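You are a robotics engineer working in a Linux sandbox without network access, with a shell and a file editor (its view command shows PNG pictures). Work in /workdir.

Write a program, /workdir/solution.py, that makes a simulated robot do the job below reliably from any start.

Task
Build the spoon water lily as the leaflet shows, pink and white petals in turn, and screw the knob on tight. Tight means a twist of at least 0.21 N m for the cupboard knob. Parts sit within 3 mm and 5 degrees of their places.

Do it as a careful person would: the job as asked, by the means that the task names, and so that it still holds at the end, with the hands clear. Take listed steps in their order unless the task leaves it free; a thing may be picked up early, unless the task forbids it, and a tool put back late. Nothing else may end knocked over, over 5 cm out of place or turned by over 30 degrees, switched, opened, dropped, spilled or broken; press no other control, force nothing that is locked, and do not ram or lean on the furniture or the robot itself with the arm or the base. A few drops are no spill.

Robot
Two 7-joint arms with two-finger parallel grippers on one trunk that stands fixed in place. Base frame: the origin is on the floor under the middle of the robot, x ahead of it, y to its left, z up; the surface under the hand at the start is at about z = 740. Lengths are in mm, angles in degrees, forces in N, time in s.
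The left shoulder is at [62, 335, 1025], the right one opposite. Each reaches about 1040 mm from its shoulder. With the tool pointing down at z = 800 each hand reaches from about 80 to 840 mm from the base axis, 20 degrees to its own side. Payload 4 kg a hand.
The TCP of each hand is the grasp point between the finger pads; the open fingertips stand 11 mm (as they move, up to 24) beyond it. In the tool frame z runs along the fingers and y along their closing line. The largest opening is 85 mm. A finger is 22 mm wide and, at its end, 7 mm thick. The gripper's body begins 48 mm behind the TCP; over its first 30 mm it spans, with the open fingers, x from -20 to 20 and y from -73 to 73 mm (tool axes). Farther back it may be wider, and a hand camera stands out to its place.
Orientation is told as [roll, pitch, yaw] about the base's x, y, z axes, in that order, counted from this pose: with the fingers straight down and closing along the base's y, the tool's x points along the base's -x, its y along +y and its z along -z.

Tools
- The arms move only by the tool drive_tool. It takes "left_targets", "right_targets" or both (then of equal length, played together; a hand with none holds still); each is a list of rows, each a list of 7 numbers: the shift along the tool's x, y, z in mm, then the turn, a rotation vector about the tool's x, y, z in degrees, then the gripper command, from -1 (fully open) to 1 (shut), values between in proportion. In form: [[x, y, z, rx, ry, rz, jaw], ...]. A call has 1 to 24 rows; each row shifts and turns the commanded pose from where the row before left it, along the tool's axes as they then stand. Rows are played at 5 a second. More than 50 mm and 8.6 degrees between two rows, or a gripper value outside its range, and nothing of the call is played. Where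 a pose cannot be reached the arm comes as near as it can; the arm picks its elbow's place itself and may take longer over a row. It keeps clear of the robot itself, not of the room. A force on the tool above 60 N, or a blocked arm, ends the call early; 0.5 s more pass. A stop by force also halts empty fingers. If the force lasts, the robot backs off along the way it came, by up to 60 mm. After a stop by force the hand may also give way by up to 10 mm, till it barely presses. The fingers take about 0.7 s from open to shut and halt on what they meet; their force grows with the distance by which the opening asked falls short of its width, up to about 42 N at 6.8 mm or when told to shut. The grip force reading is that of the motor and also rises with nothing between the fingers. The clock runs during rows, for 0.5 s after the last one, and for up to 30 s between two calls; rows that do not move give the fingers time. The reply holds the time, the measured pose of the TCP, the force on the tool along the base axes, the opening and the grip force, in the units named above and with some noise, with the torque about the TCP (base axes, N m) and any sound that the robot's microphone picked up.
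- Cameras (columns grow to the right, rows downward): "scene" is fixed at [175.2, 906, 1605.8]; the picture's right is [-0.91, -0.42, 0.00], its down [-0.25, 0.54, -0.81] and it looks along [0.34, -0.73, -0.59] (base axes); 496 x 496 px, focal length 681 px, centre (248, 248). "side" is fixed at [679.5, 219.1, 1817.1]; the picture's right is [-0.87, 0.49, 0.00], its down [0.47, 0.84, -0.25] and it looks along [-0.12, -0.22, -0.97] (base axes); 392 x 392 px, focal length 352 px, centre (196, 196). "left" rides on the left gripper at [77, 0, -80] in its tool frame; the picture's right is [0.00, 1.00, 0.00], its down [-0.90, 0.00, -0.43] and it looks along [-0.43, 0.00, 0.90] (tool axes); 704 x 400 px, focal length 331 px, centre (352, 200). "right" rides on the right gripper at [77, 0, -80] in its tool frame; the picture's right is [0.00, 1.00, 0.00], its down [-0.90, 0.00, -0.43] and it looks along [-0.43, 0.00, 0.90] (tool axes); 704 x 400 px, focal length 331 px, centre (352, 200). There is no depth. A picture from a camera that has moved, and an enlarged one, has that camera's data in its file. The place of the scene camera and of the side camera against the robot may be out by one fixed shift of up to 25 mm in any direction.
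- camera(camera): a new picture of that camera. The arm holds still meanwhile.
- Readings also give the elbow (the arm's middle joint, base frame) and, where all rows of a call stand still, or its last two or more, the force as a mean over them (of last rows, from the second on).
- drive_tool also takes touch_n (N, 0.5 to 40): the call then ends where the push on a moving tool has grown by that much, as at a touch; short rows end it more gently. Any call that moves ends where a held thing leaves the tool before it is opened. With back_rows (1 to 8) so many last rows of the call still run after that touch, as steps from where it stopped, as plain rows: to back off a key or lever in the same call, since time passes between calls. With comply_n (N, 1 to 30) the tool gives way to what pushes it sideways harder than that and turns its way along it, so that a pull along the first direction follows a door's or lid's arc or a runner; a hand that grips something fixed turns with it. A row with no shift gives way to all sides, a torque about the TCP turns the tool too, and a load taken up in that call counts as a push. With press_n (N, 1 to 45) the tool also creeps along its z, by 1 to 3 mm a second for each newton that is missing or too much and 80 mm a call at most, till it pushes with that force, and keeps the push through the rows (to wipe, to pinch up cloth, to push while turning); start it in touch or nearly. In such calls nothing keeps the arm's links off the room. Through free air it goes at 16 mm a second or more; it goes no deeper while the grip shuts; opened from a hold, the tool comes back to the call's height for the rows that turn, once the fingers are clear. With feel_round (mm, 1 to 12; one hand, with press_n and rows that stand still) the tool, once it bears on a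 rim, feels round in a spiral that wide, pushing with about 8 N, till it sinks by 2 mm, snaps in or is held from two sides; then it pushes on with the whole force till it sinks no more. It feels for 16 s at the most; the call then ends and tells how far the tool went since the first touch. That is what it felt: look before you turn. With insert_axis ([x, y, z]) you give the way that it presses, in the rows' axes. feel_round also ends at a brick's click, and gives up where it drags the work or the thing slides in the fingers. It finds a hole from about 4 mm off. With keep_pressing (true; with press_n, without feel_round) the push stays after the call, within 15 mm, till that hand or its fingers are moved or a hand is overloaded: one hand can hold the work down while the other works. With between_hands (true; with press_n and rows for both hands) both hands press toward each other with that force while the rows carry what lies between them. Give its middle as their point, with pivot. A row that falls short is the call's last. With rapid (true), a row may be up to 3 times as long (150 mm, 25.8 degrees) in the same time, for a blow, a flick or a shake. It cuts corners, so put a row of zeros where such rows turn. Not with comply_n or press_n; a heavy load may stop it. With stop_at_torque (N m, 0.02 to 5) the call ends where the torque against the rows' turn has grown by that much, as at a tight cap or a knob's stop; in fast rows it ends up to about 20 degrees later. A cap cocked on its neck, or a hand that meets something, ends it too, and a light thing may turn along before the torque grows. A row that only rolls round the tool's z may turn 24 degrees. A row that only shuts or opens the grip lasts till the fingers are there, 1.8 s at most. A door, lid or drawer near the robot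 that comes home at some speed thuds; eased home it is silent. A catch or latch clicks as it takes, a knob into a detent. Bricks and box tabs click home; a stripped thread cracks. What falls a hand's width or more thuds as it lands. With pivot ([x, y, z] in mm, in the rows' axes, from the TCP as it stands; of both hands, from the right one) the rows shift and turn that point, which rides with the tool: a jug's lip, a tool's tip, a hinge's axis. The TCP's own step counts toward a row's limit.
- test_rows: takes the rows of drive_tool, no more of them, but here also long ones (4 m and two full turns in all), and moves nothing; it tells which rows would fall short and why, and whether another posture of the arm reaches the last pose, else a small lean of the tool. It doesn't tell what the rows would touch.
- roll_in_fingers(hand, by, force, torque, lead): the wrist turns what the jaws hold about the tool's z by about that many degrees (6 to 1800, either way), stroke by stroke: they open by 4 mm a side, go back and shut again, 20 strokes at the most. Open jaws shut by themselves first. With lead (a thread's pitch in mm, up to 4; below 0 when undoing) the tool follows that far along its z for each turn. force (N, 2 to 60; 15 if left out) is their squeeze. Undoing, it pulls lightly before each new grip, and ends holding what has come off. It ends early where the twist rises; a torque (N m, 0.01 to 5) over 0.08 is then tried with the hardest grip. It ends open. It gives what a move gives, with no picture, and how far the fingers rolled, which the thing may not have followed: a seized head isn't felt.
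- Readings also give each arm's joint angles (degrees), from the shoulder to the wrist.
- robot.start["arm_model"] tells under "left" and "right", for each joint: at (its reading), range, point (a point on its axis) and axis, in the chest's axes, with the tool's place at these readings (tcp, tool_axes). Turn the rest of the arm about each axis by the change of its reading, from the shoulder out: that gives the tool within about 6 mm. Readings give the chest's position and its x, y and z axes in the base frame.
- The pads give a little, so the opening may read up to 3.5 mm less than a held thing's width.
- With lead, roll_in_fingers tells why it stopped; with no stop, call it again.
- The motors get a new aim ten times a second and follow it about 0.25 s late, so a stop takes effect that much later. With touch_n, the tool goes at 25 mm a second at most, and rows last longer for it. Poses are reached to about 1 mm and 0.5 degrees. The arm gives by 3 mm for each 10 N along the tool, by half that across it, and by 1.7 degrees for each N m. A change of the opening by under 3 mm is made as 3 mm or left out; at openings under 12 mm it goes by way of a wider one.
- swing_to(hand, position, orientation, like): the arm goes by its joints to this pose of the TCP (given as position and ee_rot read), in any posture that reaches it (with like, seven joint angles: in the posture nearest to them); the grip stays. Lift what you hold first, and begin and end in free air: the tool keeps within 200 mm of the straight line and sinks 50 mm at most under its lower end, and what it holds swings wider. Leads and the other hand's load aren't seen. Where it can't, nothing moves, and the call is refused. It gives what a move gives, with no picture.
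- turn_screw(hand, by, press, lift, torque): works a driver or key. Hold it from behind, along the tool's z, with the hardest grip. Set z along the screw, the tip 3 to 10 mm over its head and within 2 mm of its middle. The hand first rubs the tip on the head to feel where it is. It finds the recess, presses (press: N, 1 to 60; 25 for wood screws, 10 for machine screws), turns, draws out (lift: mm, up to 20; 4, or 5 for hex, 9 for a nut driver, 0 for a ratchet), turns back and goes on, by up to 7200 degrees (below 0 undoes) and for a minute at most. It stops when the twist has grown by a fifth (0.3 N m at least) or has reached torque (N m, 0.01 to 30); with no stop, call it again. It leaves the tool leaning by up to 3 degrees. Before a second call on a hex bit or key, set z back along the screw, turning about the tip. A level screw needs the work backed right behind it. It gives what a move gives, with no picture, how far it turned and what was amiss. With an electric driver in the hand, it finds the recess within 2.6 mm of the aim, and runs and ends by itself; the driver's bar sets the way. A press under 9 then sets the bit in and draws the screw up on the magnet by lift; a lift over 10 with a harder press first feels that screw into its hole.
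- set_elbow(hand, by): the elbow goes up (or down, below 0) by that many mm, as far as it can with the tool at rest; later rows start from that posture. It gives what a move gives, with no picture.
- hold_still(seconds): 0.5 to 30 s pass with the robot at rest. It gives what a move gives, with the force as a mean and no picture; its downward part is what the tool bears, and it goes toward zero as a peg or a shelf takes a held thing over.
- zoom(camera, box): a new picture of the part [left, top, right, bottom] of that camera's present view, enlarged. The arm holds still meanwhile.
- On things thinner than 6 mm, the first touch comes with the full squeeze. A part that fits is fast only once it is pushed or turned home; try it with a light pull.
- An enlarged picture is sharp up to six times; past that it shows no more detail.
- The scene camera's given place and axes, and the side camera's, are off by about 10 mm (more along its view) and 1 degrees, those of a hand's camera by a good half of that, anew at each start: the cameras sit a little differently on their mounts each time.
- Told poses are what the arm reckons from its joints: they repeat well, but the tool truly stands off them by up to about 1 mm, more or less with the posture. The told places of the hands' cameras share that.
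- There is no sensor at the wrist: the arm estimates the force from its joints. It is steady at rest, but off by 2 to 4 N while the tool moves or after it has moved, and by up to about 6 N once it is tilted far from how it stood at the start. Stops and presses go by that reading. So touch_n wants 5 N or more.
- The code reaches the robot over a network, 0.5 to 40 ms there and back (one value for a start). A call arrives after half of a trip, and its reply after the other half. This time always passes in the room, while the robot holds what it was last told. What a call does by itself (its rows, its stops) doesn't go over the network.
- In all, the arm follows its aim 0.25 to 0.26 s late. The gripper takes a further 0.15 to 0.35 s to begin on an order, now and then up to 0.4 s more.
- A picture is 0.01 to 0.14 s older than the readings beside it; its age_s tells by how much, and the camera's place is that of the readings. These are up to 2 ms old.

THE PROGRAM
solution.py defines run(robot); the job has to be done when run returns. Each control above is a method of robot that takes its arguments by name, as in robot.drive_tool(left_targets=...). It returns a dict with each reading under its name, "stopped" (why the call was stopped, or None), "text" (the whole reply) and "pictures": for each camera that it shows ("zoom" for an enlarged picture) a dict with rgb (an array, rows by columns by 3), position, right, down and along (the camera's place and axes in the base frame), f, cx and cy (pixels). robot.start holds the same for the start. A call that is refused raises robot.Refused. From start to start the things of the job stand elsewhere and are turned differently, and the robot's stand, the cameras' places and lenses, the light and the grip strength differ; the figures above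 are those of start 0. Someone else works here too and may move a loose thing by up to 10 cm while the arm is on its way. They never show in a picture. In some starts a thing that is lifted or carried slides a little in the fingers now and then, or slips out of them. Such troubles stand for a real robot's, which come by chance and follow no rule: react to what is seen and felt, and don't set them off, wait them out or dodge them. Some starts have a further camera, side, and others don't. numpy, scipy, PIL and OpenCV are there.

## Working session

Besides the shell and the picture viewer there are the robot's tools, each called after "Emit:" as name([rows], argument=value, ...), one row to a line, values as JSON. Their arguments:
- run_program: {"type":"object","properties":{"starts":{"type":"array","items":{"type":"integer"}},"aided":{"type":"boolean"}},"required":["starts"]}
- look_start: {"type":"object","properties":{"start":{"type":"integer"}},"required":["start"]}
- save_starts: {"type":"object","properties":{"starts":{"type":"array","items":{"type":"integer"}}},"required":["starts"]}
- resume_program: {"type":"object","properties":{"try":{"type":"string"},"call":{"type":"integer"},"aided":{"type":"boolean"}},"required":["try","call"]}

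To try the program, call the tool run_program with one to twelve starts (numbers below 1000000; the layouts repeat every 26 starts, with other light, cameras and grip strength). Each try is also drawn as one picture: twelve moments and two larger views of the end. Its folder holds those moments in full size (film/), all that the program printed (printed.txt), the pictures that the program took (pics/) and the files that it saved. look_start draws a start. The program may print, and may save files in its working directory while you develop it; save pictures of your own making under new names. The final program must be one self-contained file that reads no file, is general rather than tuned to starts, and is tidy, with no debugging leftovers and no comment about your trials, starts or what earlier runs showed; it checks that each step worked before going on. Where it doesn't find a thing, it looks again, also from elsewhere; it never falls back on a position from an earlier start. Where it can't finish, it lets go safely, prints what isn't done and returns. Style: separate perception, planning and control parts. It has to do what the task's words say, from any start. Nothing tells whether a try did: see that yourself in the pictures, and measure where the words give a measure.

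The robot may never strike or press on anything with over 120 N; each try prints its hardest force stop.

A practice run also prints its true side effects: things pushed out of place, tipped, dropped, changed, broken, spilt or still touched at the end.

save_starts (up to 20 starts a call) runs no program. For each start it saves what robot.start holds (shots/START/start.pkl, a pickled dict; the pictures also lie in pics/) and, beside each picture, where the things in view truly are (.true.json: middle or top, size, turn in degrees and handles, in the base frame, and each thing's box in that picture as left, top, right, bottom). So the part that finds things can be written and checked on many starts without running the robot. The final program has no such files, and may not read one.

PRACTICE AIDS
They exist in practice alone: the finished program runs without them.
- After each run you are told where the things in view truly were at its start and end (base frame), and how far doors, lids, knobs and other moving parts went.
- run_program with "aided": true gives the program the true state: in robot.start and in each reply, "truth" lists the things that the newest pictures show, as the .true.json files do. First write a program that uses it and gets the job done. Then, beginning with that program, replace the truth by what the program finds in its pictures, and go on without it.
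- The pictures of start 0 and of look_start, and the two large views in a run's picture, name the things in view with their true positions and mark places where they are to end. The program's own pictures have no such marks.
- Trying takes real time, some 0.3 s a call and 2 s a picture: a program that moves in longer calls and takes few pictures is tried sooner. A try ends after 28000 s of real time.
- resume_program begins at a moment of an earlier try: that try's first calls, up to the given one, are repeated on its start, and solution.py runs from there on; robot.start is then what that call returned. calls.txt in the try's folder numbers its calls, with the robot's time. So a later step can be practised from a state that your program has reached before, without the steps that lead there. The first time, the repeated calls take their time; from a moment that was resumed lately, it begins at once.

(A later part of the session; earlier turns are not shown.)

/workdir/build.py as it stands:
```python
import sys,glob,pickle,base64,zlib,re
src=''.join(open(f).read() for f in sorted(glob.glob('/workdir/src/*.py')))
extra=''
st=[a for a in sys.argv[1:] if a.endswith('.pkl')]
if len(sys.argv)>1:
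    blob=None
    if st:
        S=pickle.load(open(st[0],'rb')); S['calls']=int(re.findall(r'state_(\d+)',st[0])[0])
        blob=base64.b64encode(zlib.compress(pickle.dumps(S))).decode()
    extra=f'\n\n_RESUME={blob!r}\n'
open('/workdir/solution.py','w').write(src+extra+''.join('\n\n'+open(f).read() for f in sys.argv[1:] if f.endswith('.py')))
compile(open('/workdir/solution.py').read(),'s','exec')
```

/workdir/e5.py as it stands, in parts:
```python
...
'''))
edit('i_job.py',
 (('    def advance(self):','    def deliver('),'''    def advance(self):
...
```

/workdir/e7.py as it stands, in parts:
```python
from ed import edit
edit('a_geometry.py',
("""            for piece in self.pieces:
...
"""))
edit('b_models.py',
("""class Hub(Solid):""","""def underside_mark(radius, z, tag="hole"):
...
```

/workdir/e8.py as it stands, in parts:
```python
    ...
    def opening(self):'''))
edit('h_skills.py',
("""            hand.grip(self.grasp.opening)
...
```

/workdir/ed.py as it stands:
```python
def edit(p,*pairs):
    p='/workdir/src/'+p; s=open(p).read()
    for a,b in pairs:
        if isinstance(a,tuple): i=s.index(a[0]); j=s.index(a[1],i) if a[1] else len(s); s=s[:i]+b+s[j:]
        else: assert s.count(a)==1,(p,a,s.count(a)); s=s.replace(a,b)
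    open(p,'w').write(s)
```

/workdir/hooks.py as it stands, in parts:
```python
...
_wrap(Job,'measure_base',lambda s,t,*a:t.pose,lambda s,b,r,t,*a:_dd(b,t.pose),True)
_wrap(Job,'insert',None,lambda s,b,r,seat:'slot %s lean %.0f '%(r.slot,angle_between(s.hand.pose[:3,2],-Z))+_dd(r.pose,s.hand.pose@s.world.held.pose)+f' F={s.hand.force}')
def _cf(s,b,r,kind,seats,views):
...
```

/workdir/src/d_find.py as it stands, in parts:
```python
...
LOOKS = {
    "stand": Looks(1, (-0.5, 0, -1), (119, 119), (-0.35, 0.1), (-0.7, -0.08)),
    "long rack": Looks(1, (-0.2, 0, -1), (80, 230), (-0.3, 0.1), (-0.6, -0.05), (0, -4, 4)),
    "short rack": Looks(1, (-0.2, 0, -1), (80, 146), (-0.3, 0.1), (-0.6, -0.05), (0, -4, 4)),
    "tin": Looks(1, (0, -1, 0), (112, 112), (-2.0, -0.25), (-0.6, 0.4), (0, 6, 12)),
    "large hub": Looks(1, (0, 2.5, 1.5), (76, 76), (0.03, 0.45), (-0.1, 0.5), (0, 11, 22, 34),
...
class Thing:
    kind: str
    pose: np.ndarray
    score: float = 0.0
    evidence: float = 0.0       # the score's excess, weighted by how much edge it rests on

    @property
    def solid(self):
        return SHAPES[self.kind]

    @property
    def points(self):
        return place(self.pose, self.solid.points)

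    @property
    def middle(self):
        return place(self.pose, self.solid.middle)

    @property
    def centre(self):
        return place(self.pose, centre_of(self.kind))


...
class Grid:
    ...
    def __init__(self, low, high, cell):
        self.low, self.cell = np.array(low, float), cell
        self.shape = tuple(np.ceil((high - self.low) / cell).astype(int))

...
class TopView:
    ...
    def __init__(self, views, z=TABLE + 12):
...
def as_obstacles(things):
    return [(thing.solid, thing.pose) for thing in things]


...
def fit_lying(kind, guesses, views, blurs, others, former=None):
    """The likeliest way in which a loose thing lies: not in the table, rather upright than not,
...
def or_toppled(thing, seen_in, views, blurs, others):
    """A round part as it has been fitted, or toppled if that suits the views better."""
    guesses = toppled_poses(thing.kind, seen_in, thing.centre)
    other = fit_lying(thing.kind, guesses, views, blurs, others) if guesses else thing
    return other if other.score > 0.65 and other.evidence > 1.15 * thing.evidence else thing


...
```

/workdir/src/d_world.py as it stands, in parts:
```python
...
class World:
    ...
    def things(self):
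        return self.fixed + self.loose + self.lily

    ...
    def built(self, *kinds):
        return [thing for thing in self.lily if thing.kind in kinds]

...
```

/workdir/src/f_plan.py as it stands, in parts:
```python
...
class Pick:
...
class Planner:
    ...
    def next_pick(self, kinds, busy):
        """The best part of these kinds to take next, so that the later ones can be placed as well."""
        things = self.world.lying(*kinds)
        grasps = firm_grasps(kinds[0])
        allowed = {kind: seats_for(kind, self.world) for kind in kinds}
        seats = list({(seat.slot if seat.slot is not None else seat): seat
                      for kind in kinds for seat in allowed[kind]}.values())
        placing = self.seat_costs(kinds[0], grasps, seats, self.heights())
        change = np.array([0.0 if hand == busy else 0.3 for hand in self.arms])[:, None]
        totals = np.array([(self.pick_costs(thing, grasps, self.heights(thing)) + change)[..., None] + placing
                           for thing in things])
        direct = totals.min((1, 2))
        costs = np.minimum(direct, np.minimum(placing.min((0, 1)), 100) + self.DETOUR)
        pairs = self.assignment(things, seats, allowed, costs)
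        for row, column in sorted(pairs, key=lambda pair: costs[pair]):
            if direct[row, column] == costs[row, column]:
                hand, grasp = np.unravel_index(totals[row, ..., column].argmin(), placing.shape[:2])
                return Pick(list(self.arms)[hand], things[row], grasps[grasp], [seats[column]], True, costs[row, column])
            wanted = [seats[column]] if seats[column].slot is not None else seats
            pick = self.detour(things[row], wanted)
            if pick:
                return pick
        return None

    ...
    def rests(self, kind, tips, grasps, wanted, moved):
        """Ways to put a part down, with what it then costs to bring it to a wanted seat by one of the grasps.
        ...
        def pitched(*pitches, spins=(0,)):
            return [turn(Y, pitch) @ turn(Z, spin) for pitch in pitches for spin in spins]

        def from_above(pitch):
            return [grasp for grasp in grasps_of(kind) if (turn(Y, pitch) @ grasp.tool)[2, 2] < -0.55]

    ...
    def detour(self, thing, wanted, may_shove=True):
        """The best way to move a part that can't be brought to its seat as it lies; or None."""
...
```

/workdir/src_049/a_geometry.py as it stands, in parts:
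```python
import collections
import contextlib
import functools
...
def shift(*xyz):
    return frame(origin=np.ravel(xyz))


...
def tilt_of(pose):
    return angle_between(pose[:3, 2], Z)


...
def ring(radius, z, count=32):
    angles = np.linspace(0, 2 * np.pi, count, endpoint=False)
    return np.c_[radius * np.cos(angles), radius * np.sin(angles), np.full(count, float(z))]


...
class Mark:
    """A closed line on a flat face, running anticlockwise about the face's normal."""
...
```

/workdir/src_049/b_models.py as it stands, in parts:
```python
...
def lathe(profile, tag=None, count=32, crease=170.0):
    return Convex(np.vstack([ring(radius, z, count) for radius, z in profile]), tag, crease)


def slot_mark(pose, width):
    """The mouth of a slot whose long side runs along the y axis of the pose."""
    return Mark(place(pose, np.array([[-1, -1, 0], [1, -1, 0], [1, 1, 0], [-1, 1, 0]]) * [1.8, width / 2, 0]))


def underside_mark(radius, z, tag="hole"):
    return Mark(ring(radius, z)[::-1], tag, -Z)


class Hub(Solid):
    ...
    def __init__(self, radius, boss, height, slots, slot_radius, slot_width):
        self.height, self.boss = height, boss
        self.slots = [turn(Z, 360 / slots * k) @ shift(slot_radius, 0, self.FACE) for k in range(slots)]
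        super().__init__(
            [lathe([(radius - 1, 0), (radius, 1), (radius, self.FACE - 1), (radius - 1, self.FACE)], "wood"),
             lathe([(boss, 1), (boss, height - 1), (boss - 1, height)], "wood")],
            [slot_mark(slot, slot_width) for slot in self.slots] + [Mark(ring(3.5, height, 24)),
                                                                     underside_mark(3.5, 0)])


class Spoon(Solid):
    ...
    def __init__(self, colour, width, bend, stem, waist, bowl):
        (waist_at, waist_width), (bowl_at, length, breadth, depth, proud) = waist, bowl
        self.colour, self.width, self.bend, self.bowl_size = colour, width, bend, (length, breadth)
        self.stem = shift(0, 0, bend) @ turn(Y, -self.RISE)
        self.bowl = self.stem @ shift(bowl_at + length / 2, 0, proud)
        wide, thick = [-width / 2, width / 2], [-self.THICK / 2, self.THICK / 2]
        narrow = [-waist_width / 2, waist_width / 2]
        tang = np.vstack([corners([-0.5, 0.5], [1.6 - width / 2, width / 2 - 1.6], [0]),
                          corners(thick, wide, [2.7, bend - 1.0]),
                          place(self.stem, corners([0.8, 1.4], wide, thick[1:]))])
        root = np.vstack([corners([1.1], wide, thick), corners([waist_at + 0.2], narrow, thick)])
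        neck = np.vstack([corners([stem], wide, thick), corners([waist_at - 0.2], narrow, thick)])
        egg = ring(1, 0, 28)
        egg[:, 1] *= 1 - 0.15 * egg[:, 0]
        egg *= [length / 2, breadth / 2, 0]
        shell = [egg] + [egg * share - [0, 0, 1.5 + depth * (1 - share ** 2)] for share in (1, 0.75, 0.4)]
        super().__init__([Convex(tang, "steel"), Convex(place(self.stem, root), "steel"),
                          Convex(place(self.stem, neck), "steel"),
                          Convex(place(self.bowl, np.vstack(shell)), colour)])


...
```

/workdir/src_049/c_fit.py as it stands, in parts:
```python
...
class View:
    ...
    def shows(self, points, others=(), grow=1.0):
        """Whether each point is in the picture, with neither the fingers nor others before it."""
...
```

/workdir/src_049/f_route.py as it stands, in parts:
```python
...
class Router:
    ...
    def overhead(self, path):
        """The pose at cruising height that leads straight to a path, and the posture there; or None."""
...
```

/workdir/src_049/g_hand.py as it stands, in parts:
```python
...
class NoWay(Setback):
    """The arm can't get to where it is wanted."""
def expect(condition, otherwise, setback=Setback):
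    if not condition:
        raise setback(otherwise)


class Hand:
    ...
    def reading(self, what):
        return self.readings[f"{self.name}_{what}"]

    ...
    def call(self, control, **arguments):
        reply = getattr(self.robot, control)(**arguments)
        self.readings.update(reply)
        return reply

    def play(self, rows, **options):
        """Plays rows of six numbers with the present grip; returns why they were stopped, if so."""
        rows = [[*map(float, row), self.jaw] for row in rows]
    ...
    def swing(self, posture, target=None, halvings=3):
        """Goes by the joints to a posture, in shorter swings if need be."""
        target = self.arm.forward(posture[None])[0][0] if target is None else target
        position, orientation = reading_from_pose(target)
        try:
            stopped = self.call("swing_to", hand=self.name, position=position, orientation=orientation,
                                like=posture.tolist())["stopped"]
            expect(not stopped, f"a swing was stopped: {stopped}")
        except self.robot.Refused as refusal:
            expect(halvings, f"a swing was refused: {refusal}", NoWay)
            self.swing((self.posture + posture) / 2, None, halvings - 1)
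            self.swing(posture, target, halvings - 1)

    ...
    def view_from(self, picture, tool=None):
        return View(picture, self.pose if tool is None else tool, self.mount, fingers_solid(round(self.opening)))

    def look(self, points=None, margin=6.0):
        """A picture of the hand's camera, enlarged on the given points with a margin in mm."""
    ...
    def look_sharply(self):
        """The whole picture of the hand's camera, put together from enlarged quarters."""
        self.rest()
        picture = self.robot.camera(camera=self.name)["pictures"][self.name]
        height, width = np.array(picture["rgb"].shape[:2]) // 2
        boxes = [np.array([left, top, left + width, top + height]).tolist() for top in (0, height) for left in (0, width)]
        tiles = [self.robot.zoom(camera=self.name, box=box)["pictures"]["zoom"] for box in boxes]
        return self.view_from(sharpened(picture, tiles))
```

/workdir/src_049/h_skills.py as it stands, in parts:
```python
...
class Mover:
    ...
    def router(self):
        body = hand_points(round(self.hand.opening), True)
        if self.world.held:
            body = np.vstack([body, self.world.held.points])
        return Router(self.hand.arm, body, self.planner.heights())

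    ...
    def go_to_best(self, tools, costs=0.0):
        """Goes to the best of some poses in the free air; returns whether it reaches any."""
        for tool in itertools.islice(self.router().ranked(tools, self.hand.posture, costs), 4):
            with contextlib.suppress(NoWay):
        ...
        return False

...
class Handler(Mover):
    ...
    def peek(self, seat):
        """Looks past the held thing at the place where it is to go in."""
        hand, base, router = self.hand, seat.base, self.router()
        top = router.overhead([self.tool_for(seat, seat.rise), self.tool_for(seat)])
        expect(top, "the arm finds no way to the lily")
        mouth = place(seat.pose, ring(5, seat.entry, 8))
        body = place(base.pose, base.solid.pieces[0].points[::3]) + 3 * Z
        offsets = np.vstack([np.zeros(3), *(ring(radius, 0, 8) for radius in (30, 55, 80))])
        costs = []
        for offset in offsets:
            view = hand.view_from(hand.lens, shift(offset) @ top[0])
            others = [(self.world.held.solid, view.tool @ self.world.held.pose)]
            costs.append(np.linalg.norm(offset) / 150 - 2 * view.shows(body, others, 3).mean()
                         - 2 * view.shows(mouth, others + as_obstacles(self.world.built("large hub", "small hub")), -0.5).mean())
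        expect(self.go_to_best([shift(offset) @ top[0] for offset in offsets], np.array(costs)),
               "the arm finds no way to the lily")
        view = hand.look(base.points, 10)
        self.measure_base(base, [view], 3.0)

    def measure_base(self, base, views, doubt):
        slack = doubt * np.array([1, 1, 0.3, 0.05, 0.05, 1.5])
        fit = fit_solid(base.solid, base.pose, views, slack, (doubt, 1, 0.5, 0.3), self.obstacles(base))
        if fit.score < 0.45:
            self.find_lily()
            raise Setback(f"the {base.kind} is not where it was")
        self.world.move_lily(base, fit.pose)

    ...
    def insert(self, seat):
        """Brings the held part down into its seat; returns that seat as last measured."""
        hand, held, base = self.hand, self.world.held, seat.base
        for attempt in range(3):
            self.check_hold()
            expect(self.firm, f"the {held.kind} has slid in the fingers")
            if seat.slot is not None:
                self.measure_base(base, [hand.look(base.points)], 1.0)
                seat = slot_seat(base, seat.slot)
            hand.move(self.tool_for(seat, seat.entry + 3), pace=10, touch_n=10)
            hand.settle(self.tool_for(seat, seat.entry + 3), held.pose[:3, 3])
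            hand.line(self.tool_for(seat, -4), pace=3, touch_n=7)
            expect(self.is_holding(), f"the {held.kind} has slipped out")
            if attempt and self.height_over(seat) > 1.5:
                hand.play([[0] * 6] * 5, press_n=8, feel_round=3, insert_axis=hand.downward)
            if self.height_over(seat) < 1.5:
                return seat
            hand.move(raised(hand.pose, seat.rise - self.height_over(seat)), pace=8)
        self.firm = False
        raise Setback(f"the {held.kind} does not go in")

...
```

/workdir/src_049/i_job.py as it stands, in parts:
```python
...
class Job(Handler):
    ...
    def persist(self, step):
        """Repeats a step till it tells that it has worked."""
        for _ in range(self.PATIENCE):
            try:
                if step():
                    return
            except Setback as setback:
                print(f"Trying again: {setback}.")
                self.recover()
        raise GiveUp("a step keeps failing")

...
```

```bash
cd /workdir; grep -n "seat_costs" *.py src/*.py | grep -v "^solution\|^z1" | cut -c1-150; sed -n 343p src/d_find.py; sed -n '353p;423p;486p' src/f_plan.py; sed -n 157p src/g_hand.py; cat p1.py
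```

```text
e5.py:63:                costs = self.seat_costs("teaspoon", grasps, seats, heights).min(0)
e5.py:96:            placing = self.seat_costs(kind, grasps, wanted, self.heights(moved)).min(2)
p1.py:29:                    c=P.seat_costs(p.thing.kind,[p.grasp],R,P.heights())[list(P.arms).index(p.hand),0]; k=c.argmin()
q1.py:14:        c=(P.seat_costs(kind,G,S,H)+np.array([g.cost for g in G])[None,:,None]).min((0,1))
sk.py:11:        print(s,t.kind,t.pose[:3,3].round(),'tilt %.0f'%tilt_of(t.pose),'picks',np.isfinite(c).sum(1),c.min().round(1),'alone',np.isfinite(c0
src/f_plan.py:344:    def seat_costs(self, kind, grasps, seats, heights, hands=None):
src/f_plan.py:353:        costs = self.seat_costs(load.kind, [Grasp(inverse(load.pose), width, width, 0.0)], seats, self.heights(), [hand])
src/f_plan.py:368:                costs = self.seat_costs("teaspoon", grasps, seats, heights).min(0)
src/f_plan.py:413:        placing = self.seat_costs(kinds[0], grasps, seats, self.heights())
src/f_plan.py:461:            placing = self.seat_costs(kind, grasps, wanted, self.heights(moved)).min(2)
src/f_plan.py:545:                    placing = self.seat_costs(thing.kind, [grasps[k] for k in some], rests, heights, [hand])
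        middles = cv2.connectedComponentsWithStats(((0 < self.heights) & (self.heights < self.WALL)).astype(np.uint8))[3]
        costs = self.seat_costs(load.kind, [Grasp(inverse(load.pose), width, width, 0.0)], seats, self.heights(), [hand])
                return Pick(list(self.arms)[hand], things[row], grasps[grasp], [seats[column]], True, costs[row, column])
            yield self.rests(kind, pitched(193.5, 170, 215), from_above(193.5), upright[3:80:5] + upright[4:80:5], moved)
        boxes = [np.array([left, top, left + width, top + height]).tolist() for top in (0, height) for left in (0, width)]
from dev import *
import sys,time
def load(s):
    F,Lo,H,E=pickle.load(open(f'v/w{s}.pkl','rb')); w=World(); w.fixed=[Thing(*t) for t in F]; w.loose=[Thing(*t) for t in Lo]; w.lily=[]; w.held=None; w.vanished=[]
    w.ground=Ground.__new__(Ground); w.ground.heights=H; w.ground.edges=E; w.ground.walls=E[E[:,2]<-450]; w.ground.grid=Grid(*ROOM,5.0); return w
def gdesc(p):
    T=p.thing.pose@p.grasp.tool; u=-p.grasp.tool[:3,2]
    return 'pitch %4.0f roll %3.0f w%2.0f lean %2.0f'%(np.degrees(np.arctan2(u[0],u[2])),np.degrees(np.arcsin(u[1])),p.grasp.width,angle_between(T[:3,2],-Z))
def sim(s,verbose=True):
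    w=load(s); st=start(s); P=Planner(w,{h:Arm(st,h,w.ground) for h in('left','right')}); busy='left'
    stand,=w.lying('stand'); out=[]; t0=time.time(); w.loose.remove(stand); w.lily.append(stand)
    for kinds in(['tin'],['large hub'],['pink spoon','white spoon'],['small hub'],['teaspoon'],['disc'],['knob']):
        for n in range(24):
            if not w.lying(*kinds): break
            t=time.time(); p=(kinds[0] not in('disc','knob') and P.stand_pick()) or (w.built('large hub') and P.clearing_pick()) or P.next_pick(kinds,busy)
            if p is None: out.append(f'STUCK {kinds} {[t.middle.round() for t in w.lying(*kinds)]}'); print(s,' '.join(out)); pickle.dump(([(t.kind,t.pose) for t in w.loose],[(t.kind,t.pose) for t in w.lily],kinds),open(f'v/stuck{s}.pkl','wb')); return
            if verbose: print(s,p.hand[0],p.thing.kind,p.thing.middle.round(),gdesc(p),'direct' if p.direct else 'RELAY','slot',p.seats and p.seats[0].slot,'cost %.1f %.1fs'%(p.cost,time.time()-t),flush=True)
            out.append(f"{p.hand[0] if p.direct else p.hand[0].upper()+('*' if p.seats else '+'+p.thing.kind[0])+('b' if p.grasp.width>20 and 'spoon' in p.thing.kind else '')}{p.cost:.1f}")
            busy=p.hand
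            if p.pull is not None: 
                out[-1]+=f'DRAG:{p.thing.kind}{p.pull[:2].round()}'; w.moved[p.thing.kind]+=p.pull
                if p.thing in w.lily: w.move_lily(p.thing,shift(p.pull)@p.thing.pose)
                else: p.thing.pose=shift(p.pull)@p.thing.pose
                continue
            w.loose.remove(p.thing)
            if p.direct: w.lily.append(Thing(p.thing.kind,p.seats[0].pose))
            else:
                for n,R in enumerate(P.resting_seats(p.thing.kind,p.seats)):
                    c=P.seat_costs(p.thing.kind,[p.grasp],R,P.heights())[list(P.arms).index(p.hand),0]; k=c.argmin()
                    if np.isfinite(c.min()): break
                w.loose.append(Thing(p.thing.kind,R[k-k%(3 if n else 5) if 'spoon' in p.thing.kind else k].pose)); out[-1]+='@%.0f'%tilt_of(R[k].pose)
                if verbose: print('     to',R[k].pose[:3,3],'tilt %.0f'%tilt_of(R[k].pose))
        else: out.append('LOOP'); break
        out.append('|')
    print(s,' '.join(out),'%.0fs'%(time.time()-t0),flush=True)
if __name__=='__main__':
    if sys.argv[1]=='v': print(len(hand_points(20)),len(hand_points(20,True)),{k:(len(grasps_of(k)),sum(g.firm for g in grasps_of(k))) for k in('pink spoon','teaspoon','tin','disc')})
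    for s in sys.argv[2:]: sim(int(s),sys.argv[1]=='v')
```

```bash
cd /workdir; cat > z4.py <<'E'
from ed import edit
edit('a_geometry.py',('import collections\n','''"""Builds the spoon water lily of the leaflet and screws its knob on tight.

Perception fits models of the parts to the pictures of the hand cameras. Planning chooses a hand, a grasp
and a seat for each part, and makes room where there is none. Control carries that out and checks it; after
a setback the job goes on from a new look.
"""

import collections
'''))
edit('b_models.py',
('''        super().__init__(
            [lathe([(radius - 1, 0), (radius, 1), (radius, self.FACE - 1), (radius - 1, self.FACE)], "wood"),
             lathe([(boss, 1), (boss, height - 1), (boss - 1, height)], "wood")],
            [slot_mark(slot, slot_width) for slot in self.slots] + [Mark(ring(3.5, height, 24)),
                                                                     underside_mark(3.5, 0)])
''','''        pieces = [lathe([(radius - 1, 0), (radius, 1), (radius, self.FACE - 1), (radius - 1, self.FACE)], "wood"),
                  lathe([(boss, 1), (boss, height - 1), (boss - 1, height)], "wood")]
        bore = [Mark(ring(3.5, height, 24)), underside_mark(3.5, 0)]
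        super().__init__(pieces, [slot_mark(slot, slot_width) for slot in self.slots] + bore)
'''),
('        self.height, self.boss = height, boss\n',''),
('self.colour, self.width, self.bend, self.bowl_size = colour, width, bend, (length, breadth)','self.width, self.bend, self.bowl_size = width, bend, (length, breadth)'))
edit('d_find.py',
('''        middles = cv2.connectedComponentsWithStats(((0 < self.heights) & (self.heights < self.WALL)).astype(np.uint8))[3]
''','''        unknown = (0 < self.heights) & (self.heights < self.WALL)
        middles = cv2.connectedComponentsWithStats(unknown.astype(np.uint8))[3]
'''),
('''    other = fit_lying(thing.kind, guesses, views, blurs, others) if guesses else thing
    return other if other.score > 0.65 and other.evidence > 1.15 * thing.evidence else thing
''','''    if not guesses:
        return thing
    other = fit_lying(thing.kind, guesses, views, blurs, others)
    unpropped = any(abs(tilt_of(other.pose) - pitch) < 6 for pitch in LOOKS[thing.kind].topples)
    return other if other.score > 0.65 and other.evidence > (1.15 if unpropped else 1.6) * thing.evidence else thing
'''))
edit('f_plan.py',
('def seat_costs(self, kind, grasps,','def seat_costs(self, grasps,'),
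('self.seat_costs(load.kind, [','self.seat_costs(['),
('self.seat_costs("teaspoon", ','self.seat_costs('),
('self.seat_costs(kinds[0], ','self.seat_costs('),
('self.seat_costs(kind, grasps, wanted','self.seat_costs(grasps, wanted'),
('self.seat_costs(thing.kind, [','self.seat_costs(['),
('''            if direct[row, column] == costs[row, column]:
                hand, grasp = np.unravel_index(totals[row, ..., column].argmin(), placing.shape[:2])
                return Pick(list(self.arms)[hand], things[row], grasps[grasp], [seats[column]], True, costs[row, column])
            wanted = [seats[column]] if seats[column].slot is not None else seats
            pick = self.detour(things[row], wanted)
''','''            thing, seat, cost = things[row], seats[column], costs[row, column]
            if cost == direct[row, column]:
                hand, grasp = np.unravel_index(totals[row, ..., column].argmin(), placing.shape[:2])
                return Pick(list(self.arms)[hand], thing, grasps[grasp], [seat], True, cost)
            pick = self.detour(thing, seats if seat.slot is None else [seat])
'''),
('''            yield self.rests(kind, pitched(193.5, 170, 215), from_above(193.5), upright[3:80:5] + upright[4:80:5], moved)
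''','''            steep = [seat for seat in upright[:80] if tilt_of(seat.pose) > 60]
            yield self.rests(kind, pitched(193.5, 170, 215), from_above(193.5), steep, moved)
'''))
edit('g_hand.py',
('''    @property
    def force(self):
        return np.array(self.reading("force"))

''',''),
('''        reply = getattr(self.robot, control)(**arguments)
        self.readings.update(reply)
''','''        try:
            reply = getattr(self.robot, control)(**arguments)
        except self.robot.Refused as refusal:
            raise NoWay(f"{control} was refused: {refusal}") from refusal
        self.readings.update(reply)
'''),
('''        except self.robot.Refused as refusal:
            expect(halvings, f"a swing was refused: {refusal}", NoWay)
''','''        except NoWay:
            if not halvings:
                raise
'''),
('''        height, width = np.array(picture["rgb"].shape[:2]) // 2
        boxes = [np.array([left, top, left + width, top + height]).tolist() for top in (0, height) for left in (0, width)]
''','''        height, width = (side // 2 for side in picture["rgb"].shape[:2])
        boxes = [[left, top, left + width, top + height] for top in (0, height) for left in (0, width)]
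'''))
edit('h_skills.py',
(('        offsets = np.vstack([np.zeros(3), *(ring(radius, 0, 8) for radius in (30, 55, 80))])','    def measure_base'),
'''        hubs = as_obstacles(self.world.built("large hub", "small hub"))
        offsets = np.vstack([np.zeros(3), *(ring(radius, 0, 8) for radius in (30, 55, 80))])
        tools, shown = [shift(offset) @ top[0] for offset in offsets], []
        for tool in tools:
            view, load = hand.view_from(hand.lens, tool), [(held.solid, tool @ held.pose)]
            shown.append(view.shows(body, load, 3).mean() + view.shows(mouth, load + hubs, -0.5).mean())
        costs = np.linalg.norm(offsets, axis=1) / 150 - 2 * np.array(shown)
        expect(self.go_to_best(tools, costs), "the arm finds no way to the lily")
        self.measure_base(base, [hand.look(base.points, 10)], 3.0)

'''),
('''        hand, base, router = self.hand, seat.base, self.router()
        top = router.overhead(''','''        hand, held, base = self.hand, self.world.held, seat.base
        top = self.router().overhead('''))
edit('i_job.py',
('''            except Setback as setback:
''','''            except (Setback, ValueError, cv2.error) as setback:     # the last two: a picture that is of no use
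'''))
E
PYTHONPATH=/workdir python z4.py; sed -i 's/P.seat_costs(p.thing.kind,/P.seat_costs(/' p1.py; sed -i "s/F={s.hand.force}/F={s.hand.reading(\"force\")}/" hooks.py; grep -n "\.height\b\|\.boss\|\.colour" src/*.py hooks.py; awk 'length>120{print FILENAME":"FNR": "length}' src/*.py; (python y2.py 3 21 > v/y2.log 2>&1 &); python p1.py q 0 1; sleep 60; cat v/y2.log
```

```text
0 r0.4 | r0.0 | R+k0.0@0 r0.4 l0.7 l0.7 l0.8 r1.5 l3.5 L*0.8@25 r0.7 L*3.3@25 r0.7 | r0.0 | r0.8 r1.2 r1.4 r1.6 R*2.0@25 r0.6 R*1.7@25 r0.6 | r0.5 | r0.0 | 31s
1 l0.1 | l0.3 | L+p0.1@25 R+t0.1@25 L+k0.0@0 l0.5 r0.7 r0.4 r0.6 r0.7 l1.2 l0.9 l2.2 | r0.3 | r0.4 r0.5 r0.6 r0.6 r0.7 R*1.5@25 r0.7 | r0.0 | r0.0 | 21s
3 missing [] leaflet 1 med 2.0 minscore 0.73 [] [] 55s
21 missing [] leaflet 1 med 1.7 minscore 0.72 [] [('teaspoon', 167)] 50s
```

```bash
cd /workdir; python build.py hooks.py; df -h /workdir | tail -1; du -sh runs
```

```text
/dev/vda        252G   10G   72G  13% /
8.1G	runs
```

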